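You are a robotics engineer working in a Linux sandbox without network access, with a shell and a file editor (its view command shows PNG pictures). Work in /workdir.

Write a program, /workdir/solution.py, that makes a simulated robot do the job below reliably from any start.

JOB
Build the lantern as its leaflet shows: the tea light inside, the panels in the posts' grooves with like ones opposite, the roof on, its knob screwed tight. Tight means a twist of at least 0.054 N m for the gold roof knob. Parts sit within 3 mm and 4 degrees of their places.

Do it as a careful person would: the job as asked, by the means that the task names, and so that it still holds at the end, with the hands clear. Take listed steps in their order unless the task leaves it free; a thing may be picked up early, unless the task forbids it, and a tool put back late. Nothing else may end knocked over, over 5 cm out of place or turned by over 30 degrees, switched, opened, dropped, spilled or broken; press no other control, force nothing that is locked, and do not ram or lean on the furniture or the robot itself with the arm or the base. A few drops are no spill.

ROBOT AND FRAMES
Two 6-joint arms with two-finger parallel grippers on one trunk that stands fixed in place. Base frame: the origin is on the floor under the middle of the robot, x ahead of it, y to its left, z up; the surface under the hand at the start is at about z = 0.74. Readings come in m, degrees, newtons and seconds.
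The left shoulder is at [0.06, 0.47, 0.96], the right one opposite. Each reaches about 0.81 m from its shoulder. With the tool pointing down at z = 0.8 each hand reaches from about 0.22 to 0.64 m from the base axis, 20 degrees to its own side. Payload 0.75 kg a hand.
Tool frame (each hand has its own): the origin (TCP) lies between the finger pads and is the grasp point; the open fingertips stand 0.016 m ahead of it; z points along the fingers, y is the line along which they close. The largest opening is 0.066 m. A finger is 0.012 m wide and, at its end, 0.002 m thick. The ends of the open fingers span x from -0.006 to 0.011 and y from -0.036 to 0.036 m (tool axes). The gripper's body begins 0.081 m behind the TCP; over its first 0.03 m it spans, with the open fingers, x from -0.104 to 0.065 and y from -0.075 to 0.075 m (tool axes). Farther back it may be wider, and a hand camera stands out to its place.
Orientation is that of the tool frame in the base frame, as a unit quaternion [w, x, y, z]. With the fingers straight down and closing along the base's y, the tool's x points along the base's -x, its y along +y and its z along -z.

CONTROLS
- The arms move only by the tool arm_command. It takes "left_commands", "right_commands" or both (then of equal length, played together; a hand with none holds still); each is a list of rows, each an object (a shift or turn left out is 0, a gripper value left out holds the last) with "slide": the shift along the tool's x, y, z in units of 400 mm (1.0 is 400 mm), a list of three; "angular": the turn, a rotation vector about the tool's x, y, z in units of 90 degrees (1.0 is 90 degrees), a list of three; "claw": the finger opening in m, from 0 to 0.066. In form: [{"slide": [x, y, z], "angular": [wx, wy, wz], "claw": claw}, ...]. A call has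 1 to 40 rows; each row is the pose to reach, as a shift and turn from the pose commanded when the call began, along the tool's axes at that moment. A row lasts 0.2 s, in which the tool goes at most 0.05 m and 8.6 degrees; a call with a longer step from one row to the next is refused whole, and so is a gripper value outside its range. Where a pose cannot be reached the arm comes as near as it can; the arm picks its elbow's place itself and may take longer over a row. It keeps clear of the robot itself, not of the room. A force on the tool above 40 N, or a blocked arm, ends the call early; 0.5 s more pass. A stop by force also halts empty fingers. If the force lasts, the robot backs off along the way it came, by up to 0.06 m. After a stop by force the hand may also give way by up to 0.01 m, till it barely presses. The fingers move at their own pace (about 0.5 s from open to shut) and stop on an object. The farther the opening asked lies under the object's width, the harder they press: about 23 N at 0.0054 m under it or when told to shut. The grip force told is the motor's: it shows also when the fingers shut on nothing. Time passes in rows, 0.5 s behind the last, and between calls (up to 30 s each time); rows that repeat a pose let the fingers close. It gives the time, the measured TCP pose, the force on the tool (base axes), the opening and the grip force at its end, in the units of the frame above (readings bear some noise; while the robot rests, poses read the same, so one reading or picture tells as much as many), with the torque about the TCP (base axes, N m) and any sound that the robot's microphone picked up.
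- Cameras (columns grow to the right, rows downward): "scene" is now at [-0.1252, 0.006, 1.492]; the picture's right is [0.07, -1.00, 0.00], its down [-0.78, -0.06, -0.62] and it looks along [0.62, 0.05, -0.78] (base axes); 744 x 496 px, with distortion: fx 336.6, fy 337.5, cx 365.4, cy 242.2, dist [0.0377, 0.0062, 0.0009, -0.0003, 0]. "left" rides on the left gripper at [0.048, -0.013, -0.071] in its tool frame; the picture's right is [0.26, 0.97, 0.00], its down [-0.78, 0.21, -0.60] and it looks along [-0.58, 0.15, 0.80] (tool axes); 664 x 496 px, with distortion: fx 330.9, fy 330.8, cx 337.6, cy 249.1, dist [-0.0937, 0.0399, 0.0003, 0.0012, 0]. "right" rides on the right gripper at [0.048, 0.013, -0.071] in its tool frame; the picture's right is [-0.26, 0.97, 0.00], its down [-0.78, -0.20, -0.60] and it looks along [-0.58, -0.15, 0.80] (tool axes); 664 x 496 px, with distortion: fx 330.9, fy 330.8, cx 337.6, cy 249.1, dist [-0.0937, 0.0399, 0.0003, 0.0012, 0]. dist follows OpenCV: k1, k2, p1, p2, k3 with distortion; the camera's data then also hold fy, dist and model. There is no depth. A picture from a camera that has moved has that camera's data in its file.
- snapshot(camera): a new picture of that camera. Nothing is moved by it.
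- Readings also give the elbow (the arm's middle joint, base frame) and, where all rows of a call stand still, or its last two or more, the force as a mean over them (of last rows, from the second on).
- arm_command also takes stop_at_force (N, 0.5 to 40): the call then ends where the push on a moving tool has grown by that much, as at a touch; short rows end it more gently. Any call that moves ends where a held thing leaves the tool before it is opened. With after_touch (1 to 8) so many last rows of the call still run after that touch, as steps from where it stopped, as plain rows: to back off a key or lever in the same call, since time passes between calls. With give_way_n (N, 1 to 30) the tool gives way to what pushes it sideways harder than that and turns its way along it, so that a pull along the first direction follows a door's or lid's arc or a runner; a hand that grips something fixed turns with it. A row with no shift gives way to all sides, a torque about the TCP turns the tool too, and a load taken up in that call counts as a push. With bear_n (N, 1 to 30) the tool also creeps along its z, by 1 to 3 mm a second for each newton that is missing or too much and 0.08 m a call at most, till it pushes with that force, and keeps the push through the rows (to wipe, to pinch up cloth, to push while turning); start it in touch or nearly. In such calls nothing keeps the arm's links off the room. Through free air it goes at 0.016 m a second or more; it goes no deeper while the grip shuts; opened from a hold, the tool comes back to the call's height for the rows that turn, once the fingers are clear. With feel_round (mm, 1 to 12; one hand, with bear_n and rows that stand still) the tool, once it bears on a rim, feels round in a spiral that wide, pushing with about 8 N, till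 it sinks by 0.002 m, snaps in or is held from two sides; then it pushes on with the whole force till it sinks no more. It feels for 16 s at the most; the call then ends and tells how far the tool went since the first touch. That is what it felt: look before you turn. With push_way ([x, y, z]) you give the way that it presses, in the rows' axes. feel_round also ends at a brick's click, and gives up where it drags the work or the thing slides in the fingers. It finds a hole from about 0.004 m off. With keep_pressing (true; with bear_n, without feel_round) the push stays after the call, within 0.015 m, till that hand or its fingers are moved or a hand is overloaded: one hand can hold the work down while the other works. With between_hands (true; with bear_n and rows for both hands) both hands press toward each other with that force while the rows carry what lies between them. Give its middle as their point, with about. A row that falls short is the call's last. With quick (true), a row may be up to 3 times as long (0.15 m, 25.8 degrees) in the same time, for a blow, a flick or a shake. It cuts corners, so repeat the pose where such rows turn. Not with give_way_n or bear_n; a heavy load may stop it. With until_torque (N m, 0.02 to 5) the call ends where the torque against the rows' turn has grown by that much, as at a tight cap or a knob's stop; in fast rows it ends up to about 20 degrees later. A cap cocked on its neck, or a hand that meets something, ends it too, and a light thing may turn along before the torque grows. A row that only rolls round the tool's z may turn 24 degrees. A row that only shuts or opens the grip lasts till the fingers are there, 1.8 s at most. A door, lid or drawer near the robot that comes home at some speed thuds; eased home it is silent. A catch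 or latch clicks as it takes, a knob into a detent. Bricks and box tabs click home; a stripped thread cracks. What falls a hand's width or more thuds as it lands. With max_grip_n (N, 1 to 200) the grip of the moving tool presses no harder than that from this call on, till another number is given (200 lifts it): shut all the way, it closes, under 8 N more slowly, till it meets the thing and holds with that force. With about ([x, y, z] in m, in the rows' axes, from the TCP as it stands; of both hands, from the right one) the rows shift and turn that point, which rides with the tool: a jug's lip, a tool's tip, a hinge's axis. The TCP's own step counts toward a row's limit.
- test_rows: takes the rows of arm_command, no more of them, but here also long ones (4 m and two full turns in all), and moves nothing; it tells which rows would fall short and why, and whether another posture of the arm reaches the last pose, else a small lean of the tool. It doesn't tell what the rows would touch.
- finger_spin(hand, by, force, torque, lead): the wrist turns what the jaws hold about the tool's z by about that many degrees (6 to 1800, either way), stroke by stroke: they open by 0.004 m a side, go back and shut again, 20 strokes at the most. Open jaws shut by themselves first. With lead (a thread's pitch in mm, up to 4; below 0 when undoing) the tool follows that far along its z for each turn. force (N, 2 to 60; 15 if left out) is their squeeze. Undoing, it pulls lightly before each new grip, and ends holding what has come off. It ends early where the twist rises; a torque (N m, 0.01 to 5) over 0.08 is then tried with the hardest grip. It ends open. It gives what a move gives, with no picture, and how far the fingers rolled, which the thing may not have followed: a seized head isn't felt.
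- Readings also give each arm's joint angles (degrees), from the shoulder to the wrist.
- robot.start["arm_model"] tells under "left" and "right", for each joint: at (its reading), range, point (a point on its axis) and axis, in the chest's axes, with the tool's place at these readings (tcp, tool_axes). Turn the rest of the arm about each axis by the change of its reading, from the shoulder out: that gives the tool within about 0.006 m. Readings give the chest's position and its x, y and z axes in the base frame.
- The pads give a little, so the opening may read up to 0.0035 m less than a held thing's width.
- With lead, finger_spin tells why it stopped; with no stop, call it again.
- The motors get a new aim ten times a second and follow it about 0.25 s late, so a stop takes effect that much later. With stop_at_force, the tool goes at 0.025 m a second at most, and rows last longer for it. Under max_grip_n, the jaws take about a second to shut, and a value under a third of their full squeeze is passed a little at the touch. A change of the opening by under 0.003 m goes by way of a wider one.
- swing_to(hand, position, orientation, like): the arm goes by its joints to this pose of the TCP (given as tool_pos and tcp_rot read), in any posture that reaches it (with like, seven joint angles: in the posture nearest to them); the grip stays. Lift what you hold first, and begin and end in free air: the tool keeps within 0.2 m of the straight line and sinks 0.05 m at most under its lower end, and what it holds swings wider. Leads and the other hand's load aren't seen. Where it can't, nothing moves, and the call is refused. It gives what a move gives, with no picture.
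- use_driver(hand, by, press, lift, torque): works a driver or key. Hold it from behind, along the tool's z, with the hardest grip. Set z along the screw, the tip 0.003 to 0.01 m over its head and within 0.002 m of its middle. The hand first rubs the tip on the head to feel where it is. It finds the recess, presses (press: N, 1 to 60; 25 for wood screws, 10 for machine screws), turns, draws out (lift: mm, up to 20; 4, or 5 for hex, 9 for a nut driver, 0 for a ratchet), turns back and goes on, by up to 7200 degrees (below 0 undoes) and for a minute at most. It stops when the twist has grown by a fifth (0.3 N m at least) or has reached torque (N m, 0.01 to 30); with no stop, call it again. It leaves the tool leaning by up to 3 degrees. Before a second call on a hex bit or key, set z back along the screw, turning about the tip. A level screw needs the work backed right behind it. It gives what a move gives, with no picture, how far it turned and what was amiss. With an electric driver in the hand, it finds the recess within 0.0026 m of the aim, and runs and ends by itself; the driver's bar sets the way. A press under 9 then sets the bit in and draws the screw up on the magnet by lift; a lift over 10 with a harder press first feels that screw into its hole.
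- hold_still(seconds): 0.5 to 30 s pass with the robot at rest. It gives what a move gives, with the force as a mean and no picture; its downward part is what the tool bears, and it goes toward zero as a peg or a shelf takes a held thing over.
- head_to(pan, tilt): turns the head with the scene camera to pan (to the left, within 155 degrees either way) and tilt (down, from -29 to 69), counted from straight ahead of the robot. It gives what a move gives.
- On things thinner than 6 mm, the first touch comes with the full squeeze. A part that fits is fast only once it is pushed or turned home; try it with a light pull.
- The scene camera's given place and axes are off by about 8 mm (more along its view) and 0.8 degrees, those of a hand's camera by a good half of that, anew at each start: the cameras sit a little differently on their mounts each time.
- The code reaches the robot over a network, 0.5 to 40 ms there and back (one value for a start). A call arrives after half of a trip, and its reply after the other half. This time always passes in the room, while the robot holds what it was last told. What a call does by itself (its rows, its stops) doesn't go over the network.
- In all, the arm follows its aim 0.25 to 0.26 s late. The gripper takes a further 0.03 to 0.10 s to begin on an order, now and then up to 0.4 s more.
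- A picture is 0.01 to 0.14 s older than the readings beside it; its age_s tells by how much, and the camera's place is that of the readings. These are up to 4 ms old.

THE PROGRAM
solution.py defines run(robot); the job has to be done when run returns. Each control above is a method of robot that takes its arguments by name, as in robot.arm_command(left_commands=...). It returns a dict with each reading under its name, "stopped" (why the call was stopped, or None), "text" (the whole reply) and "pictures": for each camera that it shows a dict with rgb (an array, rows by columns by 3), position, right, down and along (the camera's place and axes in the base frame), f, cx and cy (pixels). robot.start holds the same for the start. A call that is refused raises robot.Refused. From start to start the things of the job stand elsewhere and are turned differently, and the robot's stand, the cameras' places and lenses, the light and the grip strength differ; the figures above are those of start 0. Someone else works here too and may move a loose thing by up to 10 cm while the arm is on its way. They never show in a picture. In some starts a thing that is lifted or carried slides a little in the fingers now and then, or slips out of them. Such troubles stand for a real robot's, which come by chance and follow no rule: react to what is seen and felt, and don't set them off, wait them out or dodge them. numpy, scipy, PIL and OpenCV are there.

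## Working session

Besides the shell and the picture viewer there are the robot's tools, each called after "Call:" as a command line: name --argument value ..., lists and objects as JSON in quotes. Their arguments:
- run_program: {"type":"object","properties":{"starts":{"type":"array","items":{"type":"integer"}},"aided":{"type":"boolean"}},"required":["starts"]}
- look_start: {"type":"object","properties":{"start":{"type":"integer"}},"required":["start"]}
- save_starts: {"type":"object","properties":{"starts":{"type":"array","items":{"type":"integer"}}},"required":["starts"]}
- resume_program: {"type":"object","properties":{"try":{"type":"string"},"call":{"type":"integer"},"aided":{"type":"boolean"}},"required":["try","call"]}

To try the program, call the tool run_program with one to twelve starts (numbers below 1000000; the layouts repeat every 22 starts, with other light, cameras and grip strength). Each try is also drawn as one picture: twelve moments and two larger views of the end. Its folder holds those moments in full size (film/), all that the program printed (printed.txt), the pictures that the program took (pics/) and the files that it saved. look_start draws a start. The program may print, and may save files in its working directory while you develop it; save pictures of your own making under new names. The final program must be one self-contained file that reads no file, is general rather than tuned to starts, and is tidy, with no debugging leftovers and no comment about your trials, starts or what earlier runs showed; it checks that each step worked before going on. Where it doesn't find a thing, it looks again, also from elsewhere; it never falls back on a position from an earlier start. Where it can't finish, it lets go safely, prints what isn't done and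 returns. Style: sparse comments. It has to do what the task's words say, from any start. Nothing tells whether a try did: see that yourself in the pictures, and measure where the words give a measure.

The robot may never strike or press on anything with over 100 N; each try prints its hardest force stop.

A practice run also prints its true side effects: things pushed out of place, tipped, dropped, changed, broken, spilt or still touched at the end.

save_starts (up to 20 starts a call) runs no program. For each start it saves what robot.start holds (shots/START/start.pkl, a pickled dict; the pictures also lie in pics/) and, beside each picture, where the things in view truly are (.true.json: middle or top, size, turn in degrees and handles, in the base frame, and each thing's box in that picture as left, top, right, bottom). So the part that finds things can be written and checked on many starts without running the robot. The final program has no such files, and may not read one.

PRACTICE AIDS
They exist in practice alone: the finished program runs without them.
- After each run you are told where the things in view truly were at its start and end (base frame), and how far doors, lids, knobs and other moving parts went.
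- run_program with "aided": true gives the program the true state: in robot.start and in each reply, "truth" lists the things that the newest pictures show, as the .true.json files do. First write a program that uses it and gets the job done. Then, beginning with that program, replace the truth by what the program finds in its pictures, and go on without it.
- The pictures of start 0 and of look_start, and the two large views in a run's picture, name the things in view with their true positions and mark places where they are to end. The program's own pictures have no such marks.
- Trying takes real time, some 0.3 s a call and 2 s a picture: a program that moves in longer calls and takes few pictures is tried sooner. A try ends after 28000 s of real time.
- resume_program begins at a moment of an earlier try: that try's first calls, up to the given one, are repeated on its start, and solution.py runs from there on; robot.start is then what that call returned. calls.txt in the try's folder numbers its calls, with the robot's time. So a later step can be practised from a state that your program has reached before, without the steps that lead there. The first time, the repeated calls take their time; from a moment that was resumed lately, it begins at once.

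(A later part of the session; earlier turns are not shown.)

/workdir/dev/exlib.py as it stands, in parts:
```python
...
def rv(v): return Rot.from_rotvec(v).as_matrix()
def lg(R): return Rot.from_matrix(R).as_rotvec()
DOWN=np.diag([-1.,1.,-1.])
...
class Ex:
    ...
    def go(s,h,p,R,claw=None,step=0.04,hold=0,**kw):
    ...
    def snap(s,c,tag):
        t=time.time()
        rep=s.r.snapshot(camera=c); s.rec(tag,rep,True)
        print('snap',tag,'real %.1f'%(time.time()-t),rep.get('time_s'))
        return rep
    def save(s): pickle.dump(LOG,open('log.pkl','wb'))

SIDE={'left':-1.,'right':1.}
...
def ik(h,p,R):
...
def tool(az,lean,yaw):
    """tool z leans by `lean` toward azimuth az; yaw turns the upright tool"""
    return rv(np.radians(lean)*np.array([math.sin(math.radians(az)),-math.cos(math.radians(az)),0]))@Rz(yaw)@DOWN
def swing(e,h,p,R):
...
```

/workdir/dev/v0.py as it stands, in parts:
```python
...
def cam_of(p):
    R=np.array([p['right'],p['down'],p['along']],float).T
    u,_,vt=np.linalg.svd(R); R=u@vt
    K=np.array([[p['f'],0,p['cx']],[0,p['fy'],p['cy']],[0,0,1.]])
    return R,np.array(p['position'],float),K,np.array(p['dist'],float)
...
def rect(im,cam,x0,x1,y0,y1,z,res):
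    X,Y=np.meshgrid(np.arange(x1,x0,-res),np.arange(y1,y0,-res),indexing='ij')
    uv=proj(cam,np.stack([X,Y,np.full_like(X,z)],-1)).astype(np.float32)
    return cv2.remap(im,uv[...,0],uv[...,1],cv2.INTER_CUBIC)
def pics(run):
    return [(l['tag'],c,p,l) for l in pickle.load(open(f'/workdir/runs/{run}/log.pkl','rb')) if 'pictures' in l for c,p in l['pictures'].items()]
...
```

View /tmp/m.png

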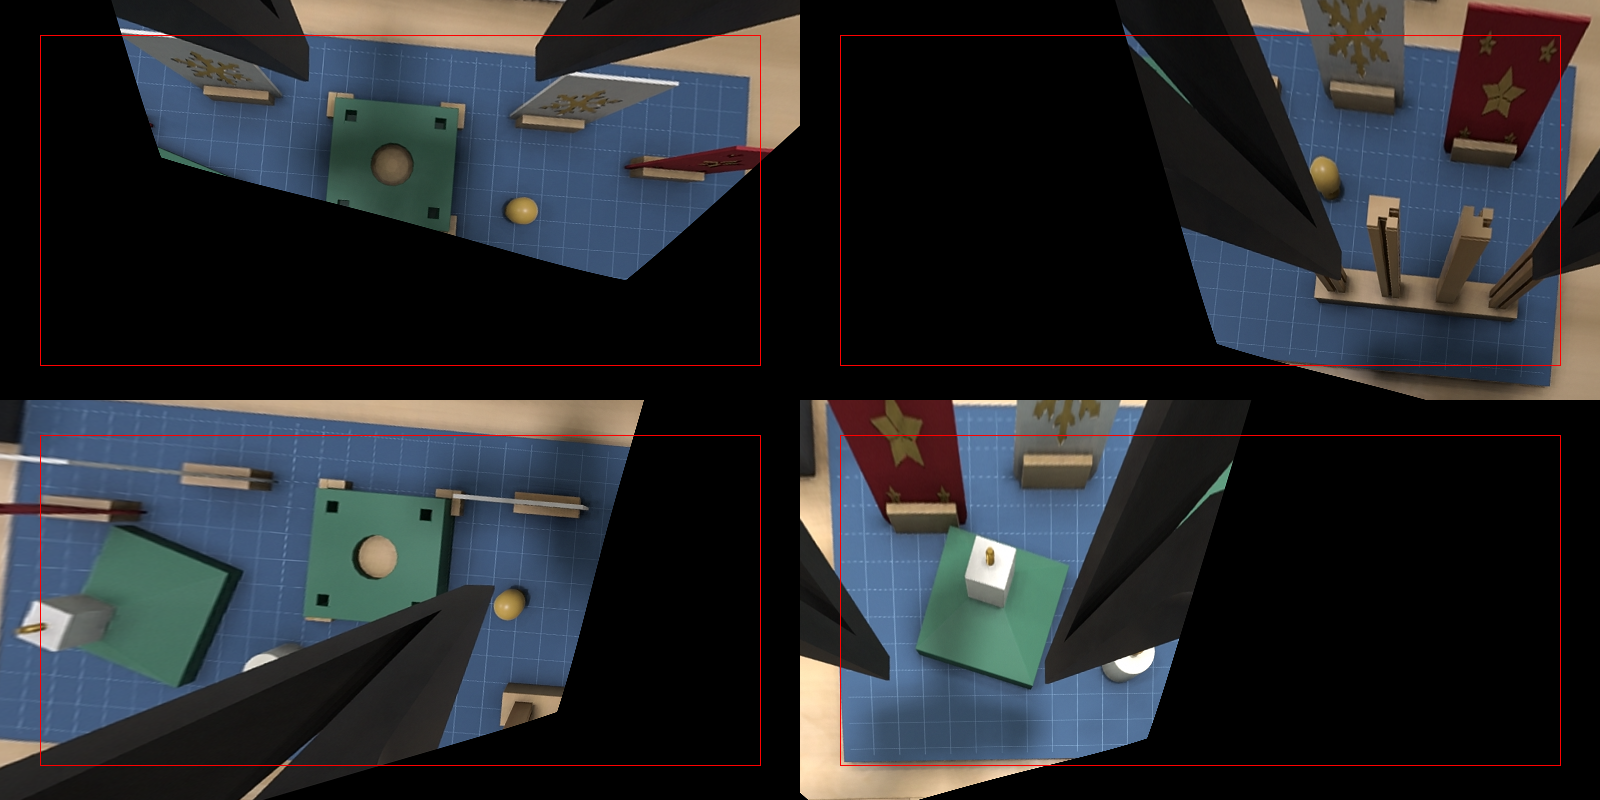

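```bash
cd /workdir; cat > dev/v1.py <<'EOF'
from v0 import *
def rays(cam,uv):
    n=cv2.undistortPointsIter(np.asarray(uv,np.float64).reshape(-1,1,2),cam[2],cam[3],None,None,(3,12,1e-7)).reshape(-1,2)
    return np.c_[n,np.ones(len(n))]
def blue(rgb):
    f=cv2.GaussianBlur(rgb.astype(np.float32),(0,0),1.0)+4
    l=np.log(f); return (l[...,2]-l[...,0]>0.28)&(l[...,2]-l[...,1]>0.10)&(f[...,2]>35)
def ridges(rgb):
    m=cv2.morphologyEx(blue(rgb).astype(np.uint8),cv2.MORPH_CLOSE,np.ones((5,5),np.uint8))
    m=cv2.erode(m,np.ones((7,7),np.uint8))>0
    g=np.log(rgb[...,:2].astype(np.float32).sum(2)+10)
    g=cv2.GaussianBlur(g,(0,0),1.2)
    gy,gx=np.gradient(g); gxy,gxx=np.gradient(gx); gyy=np.gradient(gy,axis=0)
    a,b=cv2.GaussianBlur(gxx-gyy,(0,0),2.0),cv2.GaussianBlur(2*gxy,(0,0),2.0)
    jxx,jyy,jxy=[cv2.GaussianBlur(v*m,(0,0),3.0) for v in (gx*gx,gy*gy,gx*gy)]
    th=0.5*np.arctan2(2*jxy,jxx-jyy); coh=np.hypot(2*jxy,jxx-jyy)/(jxx+jyy+1e-9)
    nx,ny=np.cos(th),np.sin(th)
    c=gxx*nx*nx+2*gxy*nx*ny+gyy*ny*ny
    t=-(gx*nx+gy*ny)/np.minimum(c,-1e-6)
    ok=m&(c<-0.008)&(np.abs(t*nx)<0.55)&(np.abs(t*ny)<0.55)&(coh>0.55)
    ok[:3]=ok[-3:]=False; ok[:,:3]=ok[:,-3:]=False
    v,u=np.nonzero(ok)
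    return np.c_[u+(t*nx)[ok],v+(t*ny)[ok]],np.c_[nx[ok],ny[ok]],-c[ok]
def grid_fit(rgb,cam,s=0.025,z=0.752,org=(0,0)):
    uv,n,w=ridges(rgb)
    a=rays(cam,uv); b=rays(cam,uv+np.c_[-n[:,1],n[:,0]]); c=rays(cam,uv+n)
    N=np.cross(a,b); N/=np.linalg.norm(N,axis=1)[:,None]
    R=cam[0]
    for sig in (0.12,0.08,0.05,0.03,0.03,0.03):
        M=N@R.T; k=(np.abs(M[:,1])<np.abs(M[:,0])).astype(int); r=M[np.arange(len(M)),k]
        J=np.cross(M,np.eye(3)[k]); W=1/(1+(r/sig)**2)**2
        R=rv(-np.linalg.solve((J.T*W)@J+np.eye(3)*0.05,(J.T*W)@r))@R
    g=np.abs(r)<0.08; a,c,k=a[g],c[g],1-k[g]; i=np.arange(len(a))
    d=a@R.T; u=(d[:,:2]/-d[:,2:])[i,k]
    h0=cam[1][2]-z; hs=h0+np.arange(-0.035,0.035,0.0005)
    near=np.minimum(1,(-d[:,2]/np.linalg.norm(d,axis=1)))**4
    S=np.array([[(near*np.exp(2j*np.pi*u*h/s))[k==j].sum() for j in (0,1)] for h in hs])
    j=np.abs(S).sum(1).argmax(); t=cam[1].copy(); t[2]=z+hs[j]
    ph=-np.angle(S[j])/2/np.pi*s+org; t[:2]=ph+np.round((t[:2]-ph)/s)*s
    o=np.array(org)[k]
    for sig in (4,3,2,1.5,1,0.7,0.5,0.5):
        d=a@R.T; d2=c@R.T; h=t[2]-z; u=(d[:,:2]/-d[:,2:])[i,k]; sc=1/(h*np.abs((d2[:,:2]/-d2[:,2:])[i,k]-u))
        x=t[k]+h*u-o; r=(x-np.round(x/s)*s)*sc
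        e=np.eye(3)[k]; gr=e.copy(); gr[:,2]=u
        J=np.c_[np.cross(d,gr)*(h/-d[:,2:]),gr]*sc[:,None]
        W=1/(1+(r/sig)**2)**2; H=(J.T*W)@J
        dx=-np.linalg.solve(H+np.eye(6)*1e-3,(J.T*W)@r); R=rv(dx[:3])@R; t=t+dx[3:]
    return (R,t,cam[2],cam[3]),dict(n=len(uv),inl=(np.abs(r)<1).sum(),rms=np.sqrt((W*r*r).sum()/W.sum()),sd=np.sqrt(np.diag(np.linalg.inv(H)))*0.3*[57,57,57,1e3,1e3,1e3])
if __name__=='__main__':
    P=pics('005_start19'); out=[]
    for i,(t,c,p,l) in enumerate(P):
        if c=='scene': continue
        c0=cam_of(p); t0=time.time()
        try: c1,inf=grid_fit(p['rgb'],c0)
        except Exception as ex: print(i,ex); continue
        print(i,c,'%.2f'%(time.time()-t0),np.round(np.degrees(lg(c1[0]@c0[0].T)),2),np.round((c1[1]-c0[1])*1000,1),inf['n'],inf['inl'],round(inf['rms'],2),np.round(inf['sd'],2))
        if i in (1,11,17,26):
            im=rect(p['rgb'],c1,0.2,0.6,-0.48,0.32,0.752,0.001)
            cv2.rectangle(im,(40,35),(760,365),(255,0,0),1); out.append(im)
    cv2.imwrite('/tmp/m.png',np.vstack([np.hstack(out[:2]),np.hstack(out[2:])])[...,::-1])
EOF
cd dev; python3 v1.py
```

```text
1 right 0.21 [-1.37 -1.46  4.75] [24.8 -0.8 -8.5] 3259 2615 0.19 [0.01 0.01 0.   0.08 0.04 0.02]
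2 right 0.16 [-0.05 -1.46  4.52] [-0.8  0.9 -7.2] 3819 3166 0.21 [0.   0.01 0.   0.03 0.02 0.01]
3 right 0.14 [-0.05 -1.29  4.78] [-0.7  0.9 -5.8] 3310 2769 0.2 [0.   0.01 0.   0.02 0.02 0.01]
4 right 0.18 [ 0.17 -1.    5.21] [ 1.6  1.9 -6.6] 3752 3174 0.18 [0.   0.   0.   0.01 0.01 0.01]
5 right 0.15 [-3.2  -1.79  4.93] [21.8 -9.9 -9.7] 4023 1518 0.37 [0.01 0.02 0.   0.1  0.05 0.05]
6 right 0.12 [ 1.07 -0.98  5.04] [  1.1 -23.8  -8.1] 3717 2997 0.18 [0.01 0.01 0.   0.04 0.03 0.01]
7 right 0.18 [ 1.06 -0.84  5.08] [ 0.9  2.7 -8.5] 3569 3000 0.18 [0.01 0.01 0.   0.03 0.04 0.01]
8 right 0.18 [ 0.94 -0.77  5.12] [  1.  -21.5  -7.9] 3126 2791 0.19 [0.01 0.01 0.   0.04 0.04 0.02]
9 right 0.15 [ 0.76 -0.64  5.14] [  1.1 -19.9  -7.4] 2590 2331 0.19 [0.01 0.01 0.   0.05 0.06 0.03]
10 right 0.13 [-1.15 -0.93  5.41] [28.8  1.5 -8.3] 2490 1961 0.17 [0.01 0.02 0.   0.06 0.06 0.03]
11 right 0.11 [-1.11 -1.26  5.48] [29.8  0.9 -8.6] 2614 2102 0.16 [0.01 0.01 0.   0.06 0.06 0.03]
12 right 0.12 [-2.35 -0.9   4.97] [ 6.3  2.2 -2.9] 2810 2332 0.18 [0.01 0.01 0.   0.02 0.03 0.02]
13 right 0.14 [-1.2  -1.74  5.61] [ 28.7   0.4 -11. ] 2313 1871 0.17 [0.01 0.01 0.   0.06 0.06 0.04]
14 right 0.15 [-1.44 -0.79  5.44] [25.1  3.2 -8.1] 2244 1994 0.19 [0.02 0.03 0.01 0.12 0.08 0.05]
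15 right 0.15 [-2.16 -0.7   5.57] [ 1.6  3.7 -4.5] 2486 1991 0.23 [0.01 0.02 0.01 0.05 0.04 0.03]
16 right 0.12 [-1.29 -0.94  5.48] [25.9  2.8 -9.2] 2332 2017 0.2 [0.01 0.02 0.   0.1  0.06 0.04]
17 right 0.11 [ 5.54 -1.78  4.53] [  1.2  10.  -15.6] 2719 921 0.35 [0.02 0.03 0.01 0.12 0.06 0.08]
18 right 0.15 [-1.99  0.05  5.01] [-1.2 15.8 -6.4] 4725 3484 0.22 [0.01 0.01 0.   0.06 0.05 0.02]
19 right 0.14 [-0.97 -0.24  5.29] [-0.7 -7.7 -6.6] 3059 2705 0.19 [0.01 0.02 0.   0.07 0.04 0.02]
20 left 0.19 [-0.85  2.93 -1.72] [  4.7 -10.6   1.2] 4518 3978 0.18 [0.   0.01 0.   0.03 0.02 0.01]
21 left 0.15 [-0.5   2.9  -1.18] [  5.8 -13.8   2.4] 4593 3858 0.17 [0.01 0.01 0.   0.01 0.01 0.01]
22 left 0.12 [0.71 2.86 0.1 ] [  8.8 -13.1   1.5] 3918 3011 0.14 [0.   0.01 0.   0.01 0.01 0.01]
23 left 0.20 [ 0.64  2.63 -0.59] [  7.4 -12.   -1.5] 4378 3778 0.18 [0.   0.01 0.   0.03 0.02 0.02]
24 left 0.16 [ 0.58  2.29 -0.13] [  6.8 -16.4  -2. ] 2853 2442 0.17 [0.01 0.01 0.   0.04 0.04 0.03]
25 left 0.18 [1.12 1.51 0.86] [  9.6 -15.5   0.6] 3542 2648 0.16 [0.   0.01 0.   0.01 0.02 0.01]
26 left 0.17 [-0.91  2.44 -1.07] [  4.8 -15.2  -2. ] 3116 2624 0.17 [0.01 0.01 0.   0.04 0.04 0.02]
27 left 0.19 [-3.26  2.28 -1.34] [ 2.1 10.5  2.3] 3373 3068 0.18 [0.01 0.01 0.   0.03 0.03 0.01]
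28 left 0.12 [-1.66  3.39 -1.56] [ 29.6 -13.8  -2. ] 2213 1848 0.17 [0.02 0.02 0.   0.09 0.09 0.02]
29 left 0.09 [91.93 40.84 38.77] [ 814.9 -564.2 -640.7] 122 28 0.37 [ 1.87  1.99  0.15  9.97 26.31 60.98]
```

View /tmp/m.png

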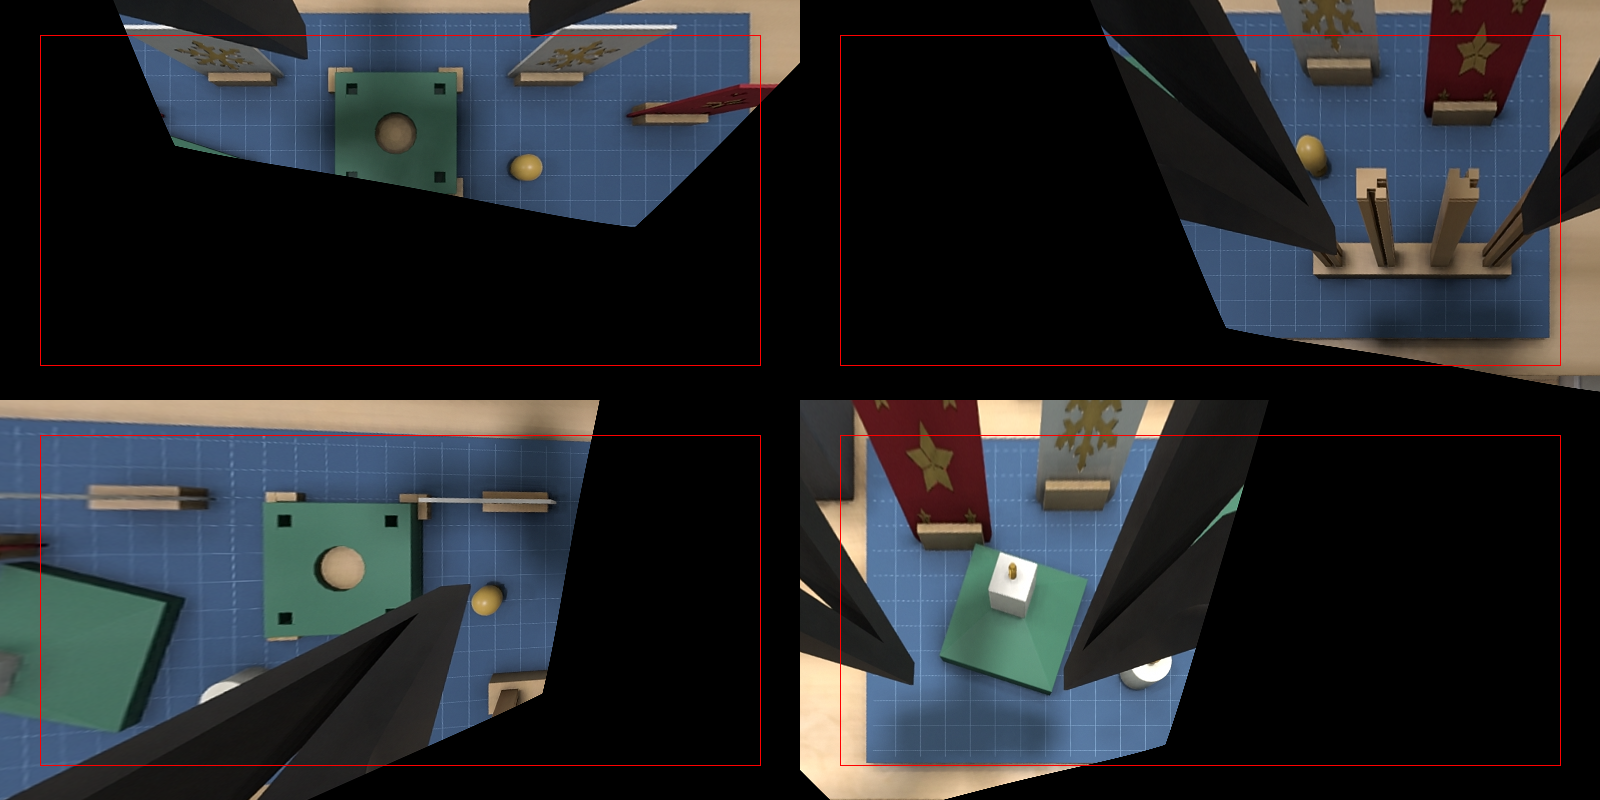

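```bash
cd /workdir; cat > dev/v2.py <<'EOF'
from v1 import *
S=0.0254
def grid_refine(a,c,k,R,t,grow):
    i=np.arange(len(a)); e=np.eye(3)[k]
    d=a@R.T; xy=d[:,:2]/-d[:,2:]; dist=np.linalg.norm(xy-np.median(xy,0)*0.6,axis=1); order=np.argsort(np.argsort(dist))/len(a)
    for frac,sig in (((0.25,4),(0.25,2),(0.4,2),(0.6,2),(0.8,1.5),(1,1.5),(1,1),(1,0.6),(1,0.5),(1,0.5)) if grow else ((1,3),(1,1.5),(1,0.8),(1,0.5),(1,0.5))):
        d=a@R.T; d2=c@R.T; h=t[2]; u=(d[:,:2]/-d[:,2:])[i,k]; sc=1/(h*np.abs((d2[:,:2]/-d2[:,2:])[i,k]-u))
        x=t[k]+h*u; r=(x-np.round(x/S)*S)*sc
        gr=e.copy(); gr[:,2]=u
        J=np.c_[np.cross(d,gr)*(h/-d[:,2:]),gr]*sc[:,None]
        W=(order<=frac)/(1+(r/sig)**2)**2; H=(J.T*W)@J
        dx=-np.linalg.solve(H+np.diag([1e3]*3+[1e4]*3),(J.T*W)@r); R=rv(dx[:3])@R; t=t+dx[3:]
    return R,t,r,W,H
def grid_fit(rgb,cam):
    uv,n,w=ridges(rgb)
    a=rays(cam,uv); b=rays(cam,uv+np.c_[-n[:,1],n[:,0]]); c=rays(cam,uv+n)
    N=np.cross(a,b); N/=np.linalg.norm(N,axis=1)[:,None]
    R=cam[0]; up=(a@R.T)[:,2]/np.linalg.norm(a,axis=1)<-0.25; a,c,N=a[up],c[up],N[up]
    for sig in (0.12,0.08,0.05,0.03,0.02,0.02):
        M=N@R.T; k=(np.abs(M[:,1])<np.abs(M[:,0])).astype(int); r=M[np.arange(len(M)),k]
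        J=np.cross(M,np.eye(3)[k]); W=1/(1+(r/sig)**2)**2
        R=rv(-np.linalg.solve((J.T*W)@J+np.eye(3)*0.05,(J.T*W)@r))@R
    g=np.abs(r)<0.1; a,c,k=a[g],c[g],1-k[g]; i=np.arange(len(a))
    d=a@R.T; xy=d[:,:2]/-d[:,2:]; u=xy[i,k]
    dist=np.linalg.norm(xy-np.median(xy,0)*0.6,axis=1); near=np.exp(-(dist/np.quantile(dist,0.45))**2)
    hs=cam[1][2]+np.arange(-0.035,0.035,0.001)
    F=np.array([[(near*np.exp(2j*np.pi*u*h/S))[k==j].sum() for j in (0,1)] for h in hs])
    j=np.abs(F).sum(1).argmax(); t=np.r_[-np.angle(F[j])/2/np.pi*S,hs[j]]
    R,t,r,W,H=grid_refine(a,c,k,R,t,True)
    t[:2]+=np.round((cam[1][:2]-t[:2])/S)*S
    return (R,t,cam[2],cam[3]),dict(n=len(a),inl=(np.abs(r)<1).sum(),rms=np.sqrt((W*r*r).sum()/W.sum()),sd=np.sqrt(np.diag(np.linalg.inv(H)))*0.3*[57,57,57,1e3,1e3,1e3])
if __name__=='__main__':
    P=pics('005_start19'); out=[]; O=np.array([0.4,-0.08,0.752])
    for i,(t,c,p,l) in enumerate(P[:-1]):
        if c=='scene': continue
        c0=cam_of(p); c0=(c0[0],c0[1]-O,*c0[2:]); t0=time.time()
        try: c1,inf=grid_fit(p['rgb'],c0)
        except Exception as ex: print(i,ex); continue
        print(i,c,'%.2f'%(time.time()-t0),np.round(np.degrees(lg(c1[0]@c0[0].T)),2),np.round((c1[1]-c0[1])*1000,1),inf['n'],inf['inl'],round(inf['rms'],2))
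        if i in (1,11,17,26):
            im=rect(p['rgb'],c1,-0.2,0.2,-0.4,0.4,0,0.001)
            cv2.rectangle(im,(40,35),(760,365),(255,0,0),1); out.append(im)
    cv2.imwrite('/tmp/m.png',np.vstack([np.hstack(out[:2]),np.hstack(out[2:])])[...,::-1])
EOF
cd dev; python3 v2.py
cat > e3.py <<'EOF'
def run(robot):
    e=Ex(robot); rng=np.random.default_rng(1)
    b=[t for t in robot.start['truth'] if t['name']=='blue project board'][0]['centre']
    swing(e,'left',[0.30,0.45,1.0],DOWN)
    for h,o in (('right','left'),('left','right')):
        n=0
        while n<26:
            p=np.array([b[0]+rng.uniform(-0.15,0.08),b[1]-SIDE[h]*rng.uniform(-0.05,0.3),rng.uniform(0.93,0.99)])
            R=tool(rng.uniform(-180,180),rng.uniform(0,40),rng.uniform(-180,180))
            q,D=ik(h,p,R)
            if D>0.6 or abs(q[5])>165 or q[4]<20 or q[4]>115 or abs(q[3])>80: continue
            al=R@[-0.58,0,0.8]; c=p+R@[0.048,0,-0.071]; g=c+al*(c[2]-0.752)/-al[2]
            if al[2]>-0.6 or abs(g[0]-b[0])>0.12 or abs(g[1]-b[1])>0.3: continue
            if swing(e,h,p,R) is None: continue
            e.snap(h,'cal'); n+=1
            if n%3==0:
                e.go(h,p+rng.uniform(-0.02,0.02,3)*[1,1,0.5]-[0.02,0.02*SIDE[h],0],R@rv(rng.uniform(-0.08,0.08,3))); e.snap(h,'cal')
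        swing(e,h,[0.30,-SIDE[h]*0.45,1.0],DOWN)
    e.save()
EOF
cat exlib.py e3.py > ../solution.py
```

```text
1 right 0.16 [-1.37 -1.46  4.75] [-0.3 -5.7 -4. ] 2794 2760 0.19
2 right 0.11 [-0.05 -1.45  4.52] [-0.5 -3.9 -4.1] 3297 3259 0.21
3 right 0.11 [-0.06 -1.28  4.78] [-0.4 -4.  -3.4] 2837 2809 0.2
4 right 0.12 [ 0.18 -0.99  5.21] [ 1.3 -3.6 -4.8] 3421 3201 0.17
5 right 0.11 [ 0.21 -1.13  4.79] [-0.2 -4.8 -5.8] 3606 3600 0.19
6 right 0.11 [ 1.07 -0.98  5.04] [-0.5 -6.  -4.6] 3213 3092 0.17
7 right 0.14 [ 1.06 -0.84  5.08] [-0.6 -5.2 -5.1] 3120 3072 0.18
8 right 0.14 [ 0.94 -0.77  5.12] [-0.5 -5.2 -4.5] 2871 2837 0.19
9 right 0.09 [ 0.77 -0.64  5.14] [-0.4 -4.4 -4. ] 2399 2372 0.19
10 right 0.09 [-1.15 -0.93  5.41] [ 1.7 -6.9 -4.5] 2113 2052 0.17
11 right 0.13 [-1.11 -1.26  5.48] [ 1.9 -7.5 -4.8] 2197 2190 0.16
12 right 0.13 [-2.35 -0.9   4.97] [ 2.9 -6.2 -0.8] 2427 2413 0.18
13 right 0.12 [-1.2  -1.74  5.61] [ 0.7 -7.9 -7.3] 1961 1947 0.17
14 right 0.09 [-1.43 -0.79  5.44] [-0.5 -5.9 -4.2] 2062 2042 0.19
15 right 0.09 [-2.18 -0.69  5.56] [ 1.1 -5.3 -2.1] 2084 2044 0.24
16 right 0.11 [-1.29 -0.94  5.48] [ 0.4 -6.4 -5.5] 2095 2053 0.19
17 right 0.13 [-0.74 -0.8   4.93] [ 6.3  2.5 -2.8] 2318 2287 0.19
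18 right 0.12 [-2.26 -0.06  4.98] [-0.4  9.6 -2.8] 4391 4345 0.19
19 right 0.10 [-0.96 -0.24  5.29] [-0.8  8.8 -2.9] 2800 2798 0.19
20 left 0.14 [-0.85  2.94 -1.72] [ 2.9 10.7  4.6] 4072 4066 0.18
21 left 0.11 [-0.51  2.9  -1.18] [3.7 7.4 4.4] 4079 3940 0.17
22 left 0.12 [0.71 2.88 0.1 ] [6.  8.2 2.8] 3079 2992 0.14
23 left 0.11 [ 0.64  2.63 -0.59] [4.5 9.2 1.2] 3896 3874 0.19
24 left 0.09 [ 0.59  2.29 -0.13] [3.8 6.8 0.9] 2527 2515 0.17
25 left 0.10 [1.12 1.5  0.86] [6.7 7.7 2. ] 2930 2711 0.16
26 left 0.11 [-0.91  2.44 -1.07] [2.2 8.1 1.1] 2747 2698 0.18
27 left 0.11 [-3.26  2.28 -1.34] [1.5 8.8 5.4] 3157 3111 0.18
28 left 0.09 [-1.68  3.39 -1.56] [3.5 9.5 2.3] 1956 1937 0.17
```

View /tmp/m.png

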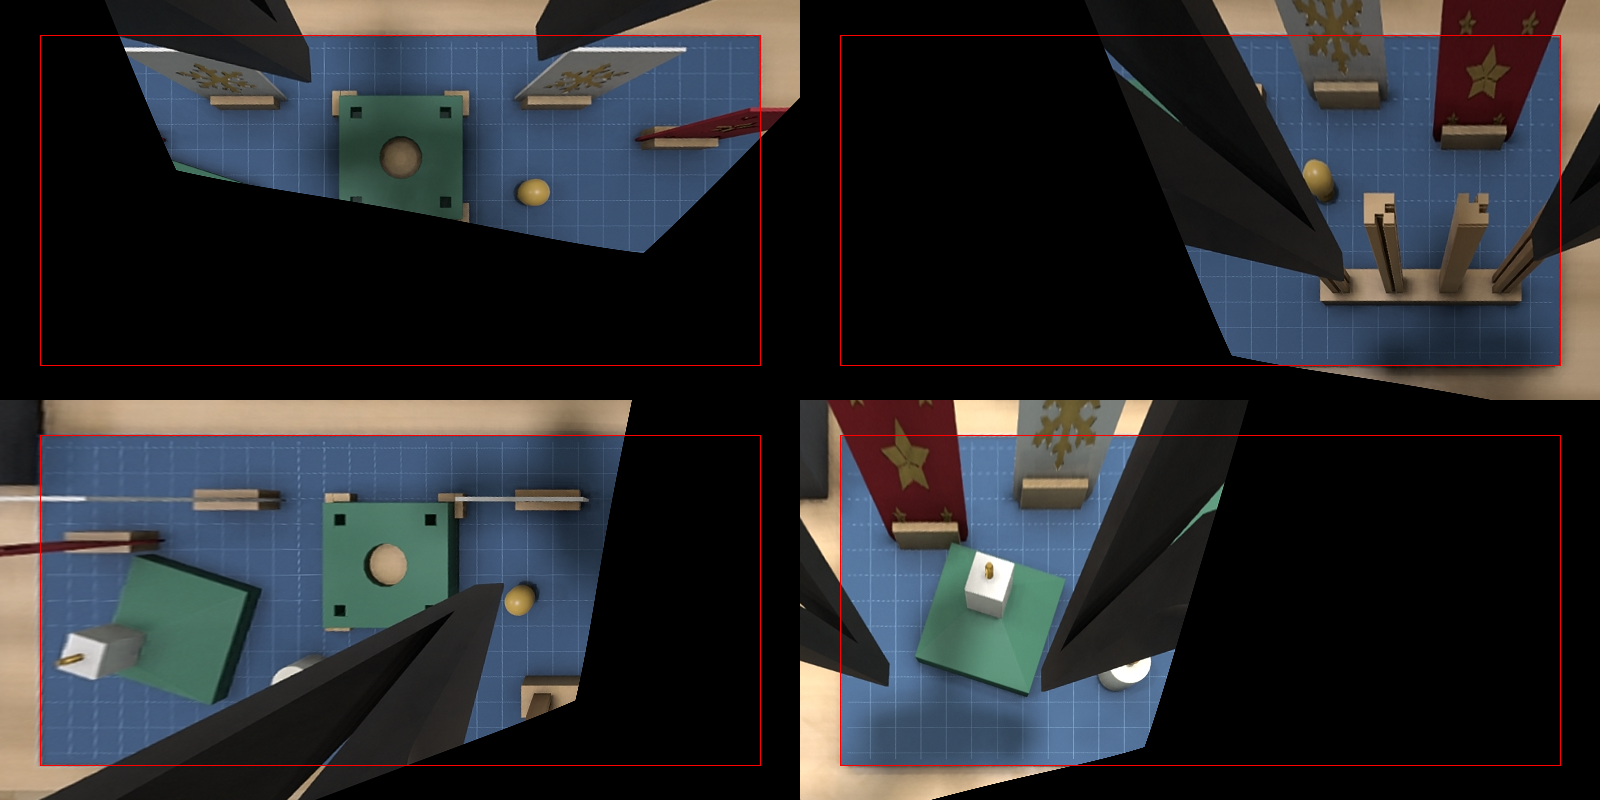

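Call:
run_program --starts '[1,3]' --aided true

```text
start 1: the program ran to its end; ended at 125 s after 139 calls; force stops 0; side effects: none; picture: runs/006_start1/film.png
truly, at the start (base frame, m): battery tea light middle [0.426, 0.222, 0.771], turned 3.0 degrees; grooved corner post middle [0.31, -0.125, 0.809], turned 0.0 degrees; grooved corner post middle [0.31, -0.175, 0.809], turned 0.0 degrees; grooved corner post middle [0.31, -0.225, 0.809], turned 90.0 degrees; grooved corner post middle [0.31, -0.275, 0.809], turned -90.0 degrees; white snowflake panel middle [0.499, 0.17, 0.8], turned -90.0 degrees; red star panel middle [0.459, -0.25, 0.8], turned -90.0 degrees; white snowflake panel middle [0.499, -0.13, 0.8], turned -90.0 degrees; red star panel middle [0.459, 0.29, 0.8], turned -90.0 degrees; lantern roof middle [0.334, 0.23, 0.781], turned -87.0 degrees; gold roof knob middle [0.558, 0.13, 0.767], turned -53.0 degrees; blue project board middle [0.4, 0.02, 0.754], turned -90.0 degrees; lantern base middle [0.44, 0.02, 0.761], turned -90.0 degrees; lantern leaflet middle [0.723, -0.087, 0.873], turned -95.0 degrees
truly, at the end (base frame, m): battery tea light middle [0.426, 0.222, 0.771], turned 3.0 degrees; grooved corner post middle [0.31, -0.125, 0.809], turned 0.0 degrees; grooved corner post middle [0.31, -0.175, 0.809], turned 0.0 degrees; grooved corner post middle [0.31, -0.225, 0.809], turned 90.0 degrees; grooved corner post middle [0.31, -0.275, 0.809], turned -90.0 degrees; white snowflake panel middle [0.499, 0.17, 0.8], turned -90.0 degrees; red star panel middle [0.459, -0.25, 0.8], turned -90.0 degrees; white snowflake panel middle [0.499, -0.13, 0.8], turned -90.0 degrees; red star panel middle [0.459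, 0.29, 0.8], turned -90.0 degrees; lantern roof middle [0.334, 0.23, 0.781], turned -87.0 degrees; gold roof knob middle [0.558, 0.13, 0.767], turned -53.0 degrees; red mailer right inner wall middle [0.36, 0.522, 0.741], turned to 0.0 degrees (shut 90.0, open 0.0); red mailer right wall top middle [0.36, 0.554, 0.741], turned to 0.0 degrees (shut 90.0, open 0.0); address label middle [0.526, 0.46, 0.815], turned -90.0 degrees; red mailer right front ear middle [0.275, 0.595, 0.741], turned to -0.0 degrees (shut 90.0, open 0.0); red mailer right outer wall middle [0.36, 0.587, 0.741], turned to -0.0 degrees (shut 90.0, open 0.0)
truly, parts that move: red mailer right inner wall turns from 90 (shut) to 0 (open) degrees: 0 at the start, 0 to 0 on the way, 0 at the end; red mailer right wall top turns from 90 (shut) to 0 (open) degrees: 0 at the start, 0 to 0 on the way, 0 at the end; red mailer right front ear turns from 90 (shut) to 0 (open) degrees: -0 at the start, -0 to -0 on the way, -0 at the end; red mailer right outer wall turns from 90 (shut) to 0 (open) degrees: -0 at the start, -0 to -0 on the way, -0 at the end
 114.9, 7.3, 76.1, -8.4] None 102.8
snap cal real 1.8 None
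swing left [0.287 0.006 0.951] [ 66.8  16.   95.  -11.5  40.4 156.3] 0.451
   err mm [-0.8  4.7 -7.1] deg [ 1.05  0.6  -0.12] [66.6, 16.2, 0.0, 95.8, -11.1, 40.6, 155.7] None 105.7
snap cal real 1.4 None
left go [0.2826 0.033  0.9531] err mm [  0.2  -0.4 -18.4] deg [2.32 1.5  0.16] F [2.8, -7.0, -0.2] w 0.0659 None t 106.5 real 0.7 []
snap cal real 1.3 None
swing left [0.285 0.006 0.951] [ 63.5  32.1  63.9   1.8  81.9 148. ] 0.543
   err mm [-1.6  1.6 -6.6] deg [0.69 0.22 0.19] [63.6, 32.2, 0.0, 65.0, 1.6, 81.2, 148.3] None 108.2
snap cal real 1.5 None
swing left [0.332 0.143 0.949] [41.3 12.5 97.6 21.1 66.7 91.4] 0.442
   err mm [ -1.3  -0.1 -15.8] deg [1.89 1.53 0.07] [41.5, 14.7, 0.0, 97.4, 20.7, 66.9, 91.9] None 109.6
snap cal real 1.7 None
swing left [0.385 0.228 0.95 ] [ 34.3  16.2  90.1   4.8  80.8 -42.5] 0.468
   err mm [-3.6  0.4 -4.8] deg [0.41 0.78 0.19] [34.5, 16.4, 0.0, 90.8, 5.0, 80.8, -42.2] None 112.1
snap cal real 1.5 None
left go [0.3667 0.2438 0.9533] err mm [  1.3   0.9 -14.2] deg [ 1.19  2.   -0.11] F [7.0, -3.2, 0.6] w 0.0659 None t 112.9 real 0.5 []
snap cal real 1.3 None
swing left [0.377 0.035 0.935] [45.3 47.1 43.8 24.2 97.3 92.9] 0.582
   err mm [ 0.4  3.  -7.6] deg [ 0.83  0.46 -0.11] [45.1, 47.5, 0.0, 44.5, 24.0, 97.2, 92.6] None 115.3
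snap cal real 1.4 None
swing left [0.269 0.1   0.954] [ 66.8  12.2  95.8 -14.4  68.1 156.2] 0.448
   err mm [  0.3   0.7 -15.9] deg [2.05 1.25 0.15] [66.6, 14.5, 0.0, 95.6, -14.0, 68.3, 155.9] None 117.0
snap cal real 1.7 None
swing left [ 0.274 -0.009  0.949] [60.  35.1 60.7 15.8 83.8 86.6] 0.55
   err mm [-1.4  2.5 -6.9] deg [1.   0.04 0.14] [60.2, 35.3, 0.0, 61.6, 15.3, 83.5, 86.9] None 118.7
snap cal real 1.5 None
left go [0.2374 0.0096 0.9499] err mm [  0.5   1.  -22.7] deg [2.44 1.22 0.01] F [4.5, -8.7, 0.1] w 0.0659 None t 119.7 real 0.7 []
snap cal real 1.4 None
swing left [0.413 0.042 0.987] [ 55.8  34.2  55.4 -15.2  80.4 -33.5] 0.561
   err mm [-2.8  0.2 -7.9] deg [0.52 0.89 0.13] [55.9, 34.6, 0.0, 56.0, -14.7, 80.4, -33.3] None 122.0
snap cal real 1.4 None
swing left [0.373 0.273 0.934] [ 35.4   6.7 106.4  -6.4  67.2 -61.1] 0.409
   err mm [ -1.    0.2 -12.3] deg [1.29 1.56 0.31] [35.6, 8.8, 0.0, 106.2, -6.5, 67.5, -60.7] None 123.7
snap cal real 1.7 None
swing left [0.3  0.45 1.  ] [  4.8 -21.2 123.   -0.   78.2   4.8] 0.34
   err mm [ 2.9 -0.6 -5.2] deg [ 0.23  1.26 -0.46] [5.0, -19.5, 0.0, 122.6, -0.1, 78.1, 4.4] None 125.3

start 3: the program ran to its end; ended at 140 s after 139 calls; force stops 0; side effects: none; picture: runs/006_start3/film.png
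truly, at the start (base frame, m): battery tea light middle [0.31, 0.047, 0.771], turned -52.0 degrees; grooved corner post middle [0.36, -0.175, 0.809], turned 0.0 degrees; grooved corner post middle [0.36, -0.225, 0.809], turned 0.0 degrees; grooved corner post middle [0.36, -0.275, 0.809], turned 90.0 degrees; grooved corner post middle [0.36, -0.325, 0.809], turned -90.0 degrees; white snowflake panel middle [0.549, 0.12, 0.8], turned -90.0 degrees; red star panel middle [0.509, -0.3, 0.8], turned -90.0 degrees; white snowflake panel middle [0.549, -0.18, 0.8], turned -90.0 degrees; red star panel middle [0.509, 0.24, 0.8], turned -90.0 degrees; lantern roof middle [0.404, 0.248, 0.781], turned 79.0 degrees; gold roof knob middle [0.614, -0.083, 0.767], turned -60.0 degrees; blue project board middle [0.45, -0.03, 0.754], turned -90.0 degrees; lantern base middle [0.49, -0.03, 0.761], turned -90.0 degrees
truly, at the end (base frame, m): battery tea light middle [0.31, 0.047, 0.771], turned -52.0 degrees; grooved corner post middle [0.36, -0.175, 0.809], turned 0.0 degrees; grooved corner post middle [0.36, -0.225, 0.809], turned 0.0 degrees; grooved corner post middle [0.36, -0.275, 0.809], turned 90.0 degrees; grooved corner post middle [0.36, -0.325, 0.809], turned -90.0 degrees; white snowflake panel middle [0.549, 0.12, 0.8], turned -90.0 degrees; red star panel middle [0.509, -0.3, 0.8], turned -90.0 degrees; white snowflake panel middle [0.549, -0.18, 0.8], turned -90.0 degrees; red star panel middle [0.509, 0.24, 0.8], turned -90.0 degrees; lantern roof middle [0.404, 0.248, 0.781], turned 79.0 degrees; gold roof knob middle [0.614, -0.083, 0.767], turned -60.0 degrees; red mailer right front ear middle [0.325, 0.545, 0.741], turned to -0.0 degrees (shut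 90.0, open 0.0); red mailer right inner wall middle [0.41, 0.472, 0.741], turned to 0.0 degrees (shut 90.0, open 0.0); red mailer right wall top middle [0.41, 0.504, 0.741], turned to 0.0 degrees (shut 90.0, open 0.0); red mailer right outer wall middle [0.41, 0.537, 0.741], turned to -0.0 degrees (shut 90.0, open 0.0); red mailer front wall middle [0.324, 0.66, 0.741], turned to 0.0 degrees (shut 90.0, open 0.0)
truly, parts that move: red mailer right front ear turns from 90 (shut) to 0 (open) degrees: -0 at the start, -0 to -0 on the way, -0 at the end; red mailer right inner wall turns from 90 (shut) to 0 (open) degrees: 0 at the start, 0 to 0 on the way, 0 at the end; red mailer right wall top turns from 90 (shut) to 0 (open) degrees: 0 at the start, 0 to 0 on the way, 0 at the end; red mailer right outer wall turns from 90 (shut) to 0 (open) degrees: -0 at the start, -0 to -0 on the way, -0 at the end; red mailer front wall turns from 90 (shut) to 0 (open) degrees: 0 at the start, 0 to 0 on the way, 0 at the end
.2, -40.1] None 112.1
snap cal real 1.5 None
swing left [0.319 0.05  0.954] [ 63.6  24.7  76.8 -13.6  73.7 151.4] 0.509
   err mm [  0.2   2.  -21.1] deg [ 2.25  1.42 -0.06] [63.4, 27.0, 0.0, 76.9, -13.2, 73.7, 150.9] None 115.3
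snap cal real 1.8 None
left go [0.2827 0.0523 0.9505] err mm [  3.4   0.2 -21.2] deg [ 1.78  0.63 -0.14] F [3.7, -6.7, 0.3] w 0.066 None t 116.1 real 0.5 []
snap cal real 1.2 None
swing left [0.423 0.223 0.934] [ 37.   19.1  88.6  -6.1  72.8 -60.2] 0.473
   err mm [ -2.6  -0.2 -17.4] deg [1.42 1.97 0.08] [37.2, 21.4, 0.0, 88.5, -6.1, 73.2, -60.0] None 119.6
snap cal real 1.4 None
swing left [0.358 0.012 0.931] [56.8 43.9 47.   0.5 90.4 -9.9] 0.577
   err mm [ 0.2  3.1 -7.9] deg [ 1.1   0.55 -0.26] [56.6, 44.6, 0.0, 47.2, 0.4, 90.7, -10.4] None 121.2
snap cal real 1.4 None
swing left [0.377 0.146 0.961] [42.6 25.5 73.6  6.8 88.6 60.5] 0.518
   err mm [ -1.2  -0.3 -19.5] deg [ 1.84  1.87 -0.65] [42.8, 28.1, 0.0, 73.4, 6.7, 88.8, 60.0] None 122.8
snap cal real 1.8 None
left go [0.3689 0.154  0.9675] err mm [  1.1   0.9 -17.7] deg [1.48 2.12 0.72] F [6.7, -5.0, 1.7] w 0.066 None t 123.6 real 0.7 []
snap cal real 1.4 None
swing left [0.44  0.228 0.961] [ 44.8  17.4  90.4 -30.1  72.1 -95.6] 0.467
   err mm [ -1.2   0.6 -17.9] deg [1.1  1.85 0.43] [44.6, 19.6, 0.0, 90.5, -29.6, 72.1, -95.5] None 126.3
snap cal real 1.5 None
swing left [0.369 0.109 0.956] [49.9 27.1 71.5 -1.1 84.6  2.4] 0.524
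   err mm [-0.3  3.1 -6.1] deg [ 0.93  0.42 -0.29] [49.9, 27.5, 0.0, 72.1, -1.5, 84.6, 2.1] None 128.3
snap cal real 1.4 None
swing left [0.402 0.129 0.984] [ 42.1  17.1  82.7   7.2  68.3 102.1] 0.492
   err mm [ -1.1  -1.  -20. ] deg [ 1.75  1.66 -0.51] [42.4, 19.4, 0.0, 82.7, 7.2, 68.4, 101.8] None 130.4
snap cal real 1.7 None
left go [0.3702 0.1495 0.9809] err mm [  1.6   1.5 -14.3] deg [1.68 1.64 0.45] F [5.4, -4.1, 0.8] w 0.066 None t 131.1 real 0.7 []
snap cal real 1.4 None
swing left [0.386 0.016 0.971] [ 52.5  32.6  60.6   5.3  73.1 132.2] 0.551
   err mm [-1.1  3.5 -7.8] deg [0.44 0.51 0.11] [52.3, 32.5, 0.0, 62.2, 5.5, 72.3, 131.9] None 132.6
snap cal real 1.3 None
swing left [0.489 0.158 0.97 ] [  41.    41.2   45.6  -13.5   97.1 -147.4] 0.579
   err mm [-2.8 -0.8 -7.7] deg [0.19 0.63 0.28] [41.2, 41.3, 0.0, 46.7, -13.2, 96.4, -146.8] None 136.9
snap cal real 1.4 None
swing left [0.3  0.45 1.  ] [  4.8 -21.2 123.   -0.   78.2   4.8] 0.34
   err mm [ 0.3 -0.8 -4.7] deg [ 0.34  1.38 -0.46] [5.1, -19.9, 0.0, 122.8, -0.2, 78.5, 4.5] None 139.6
```

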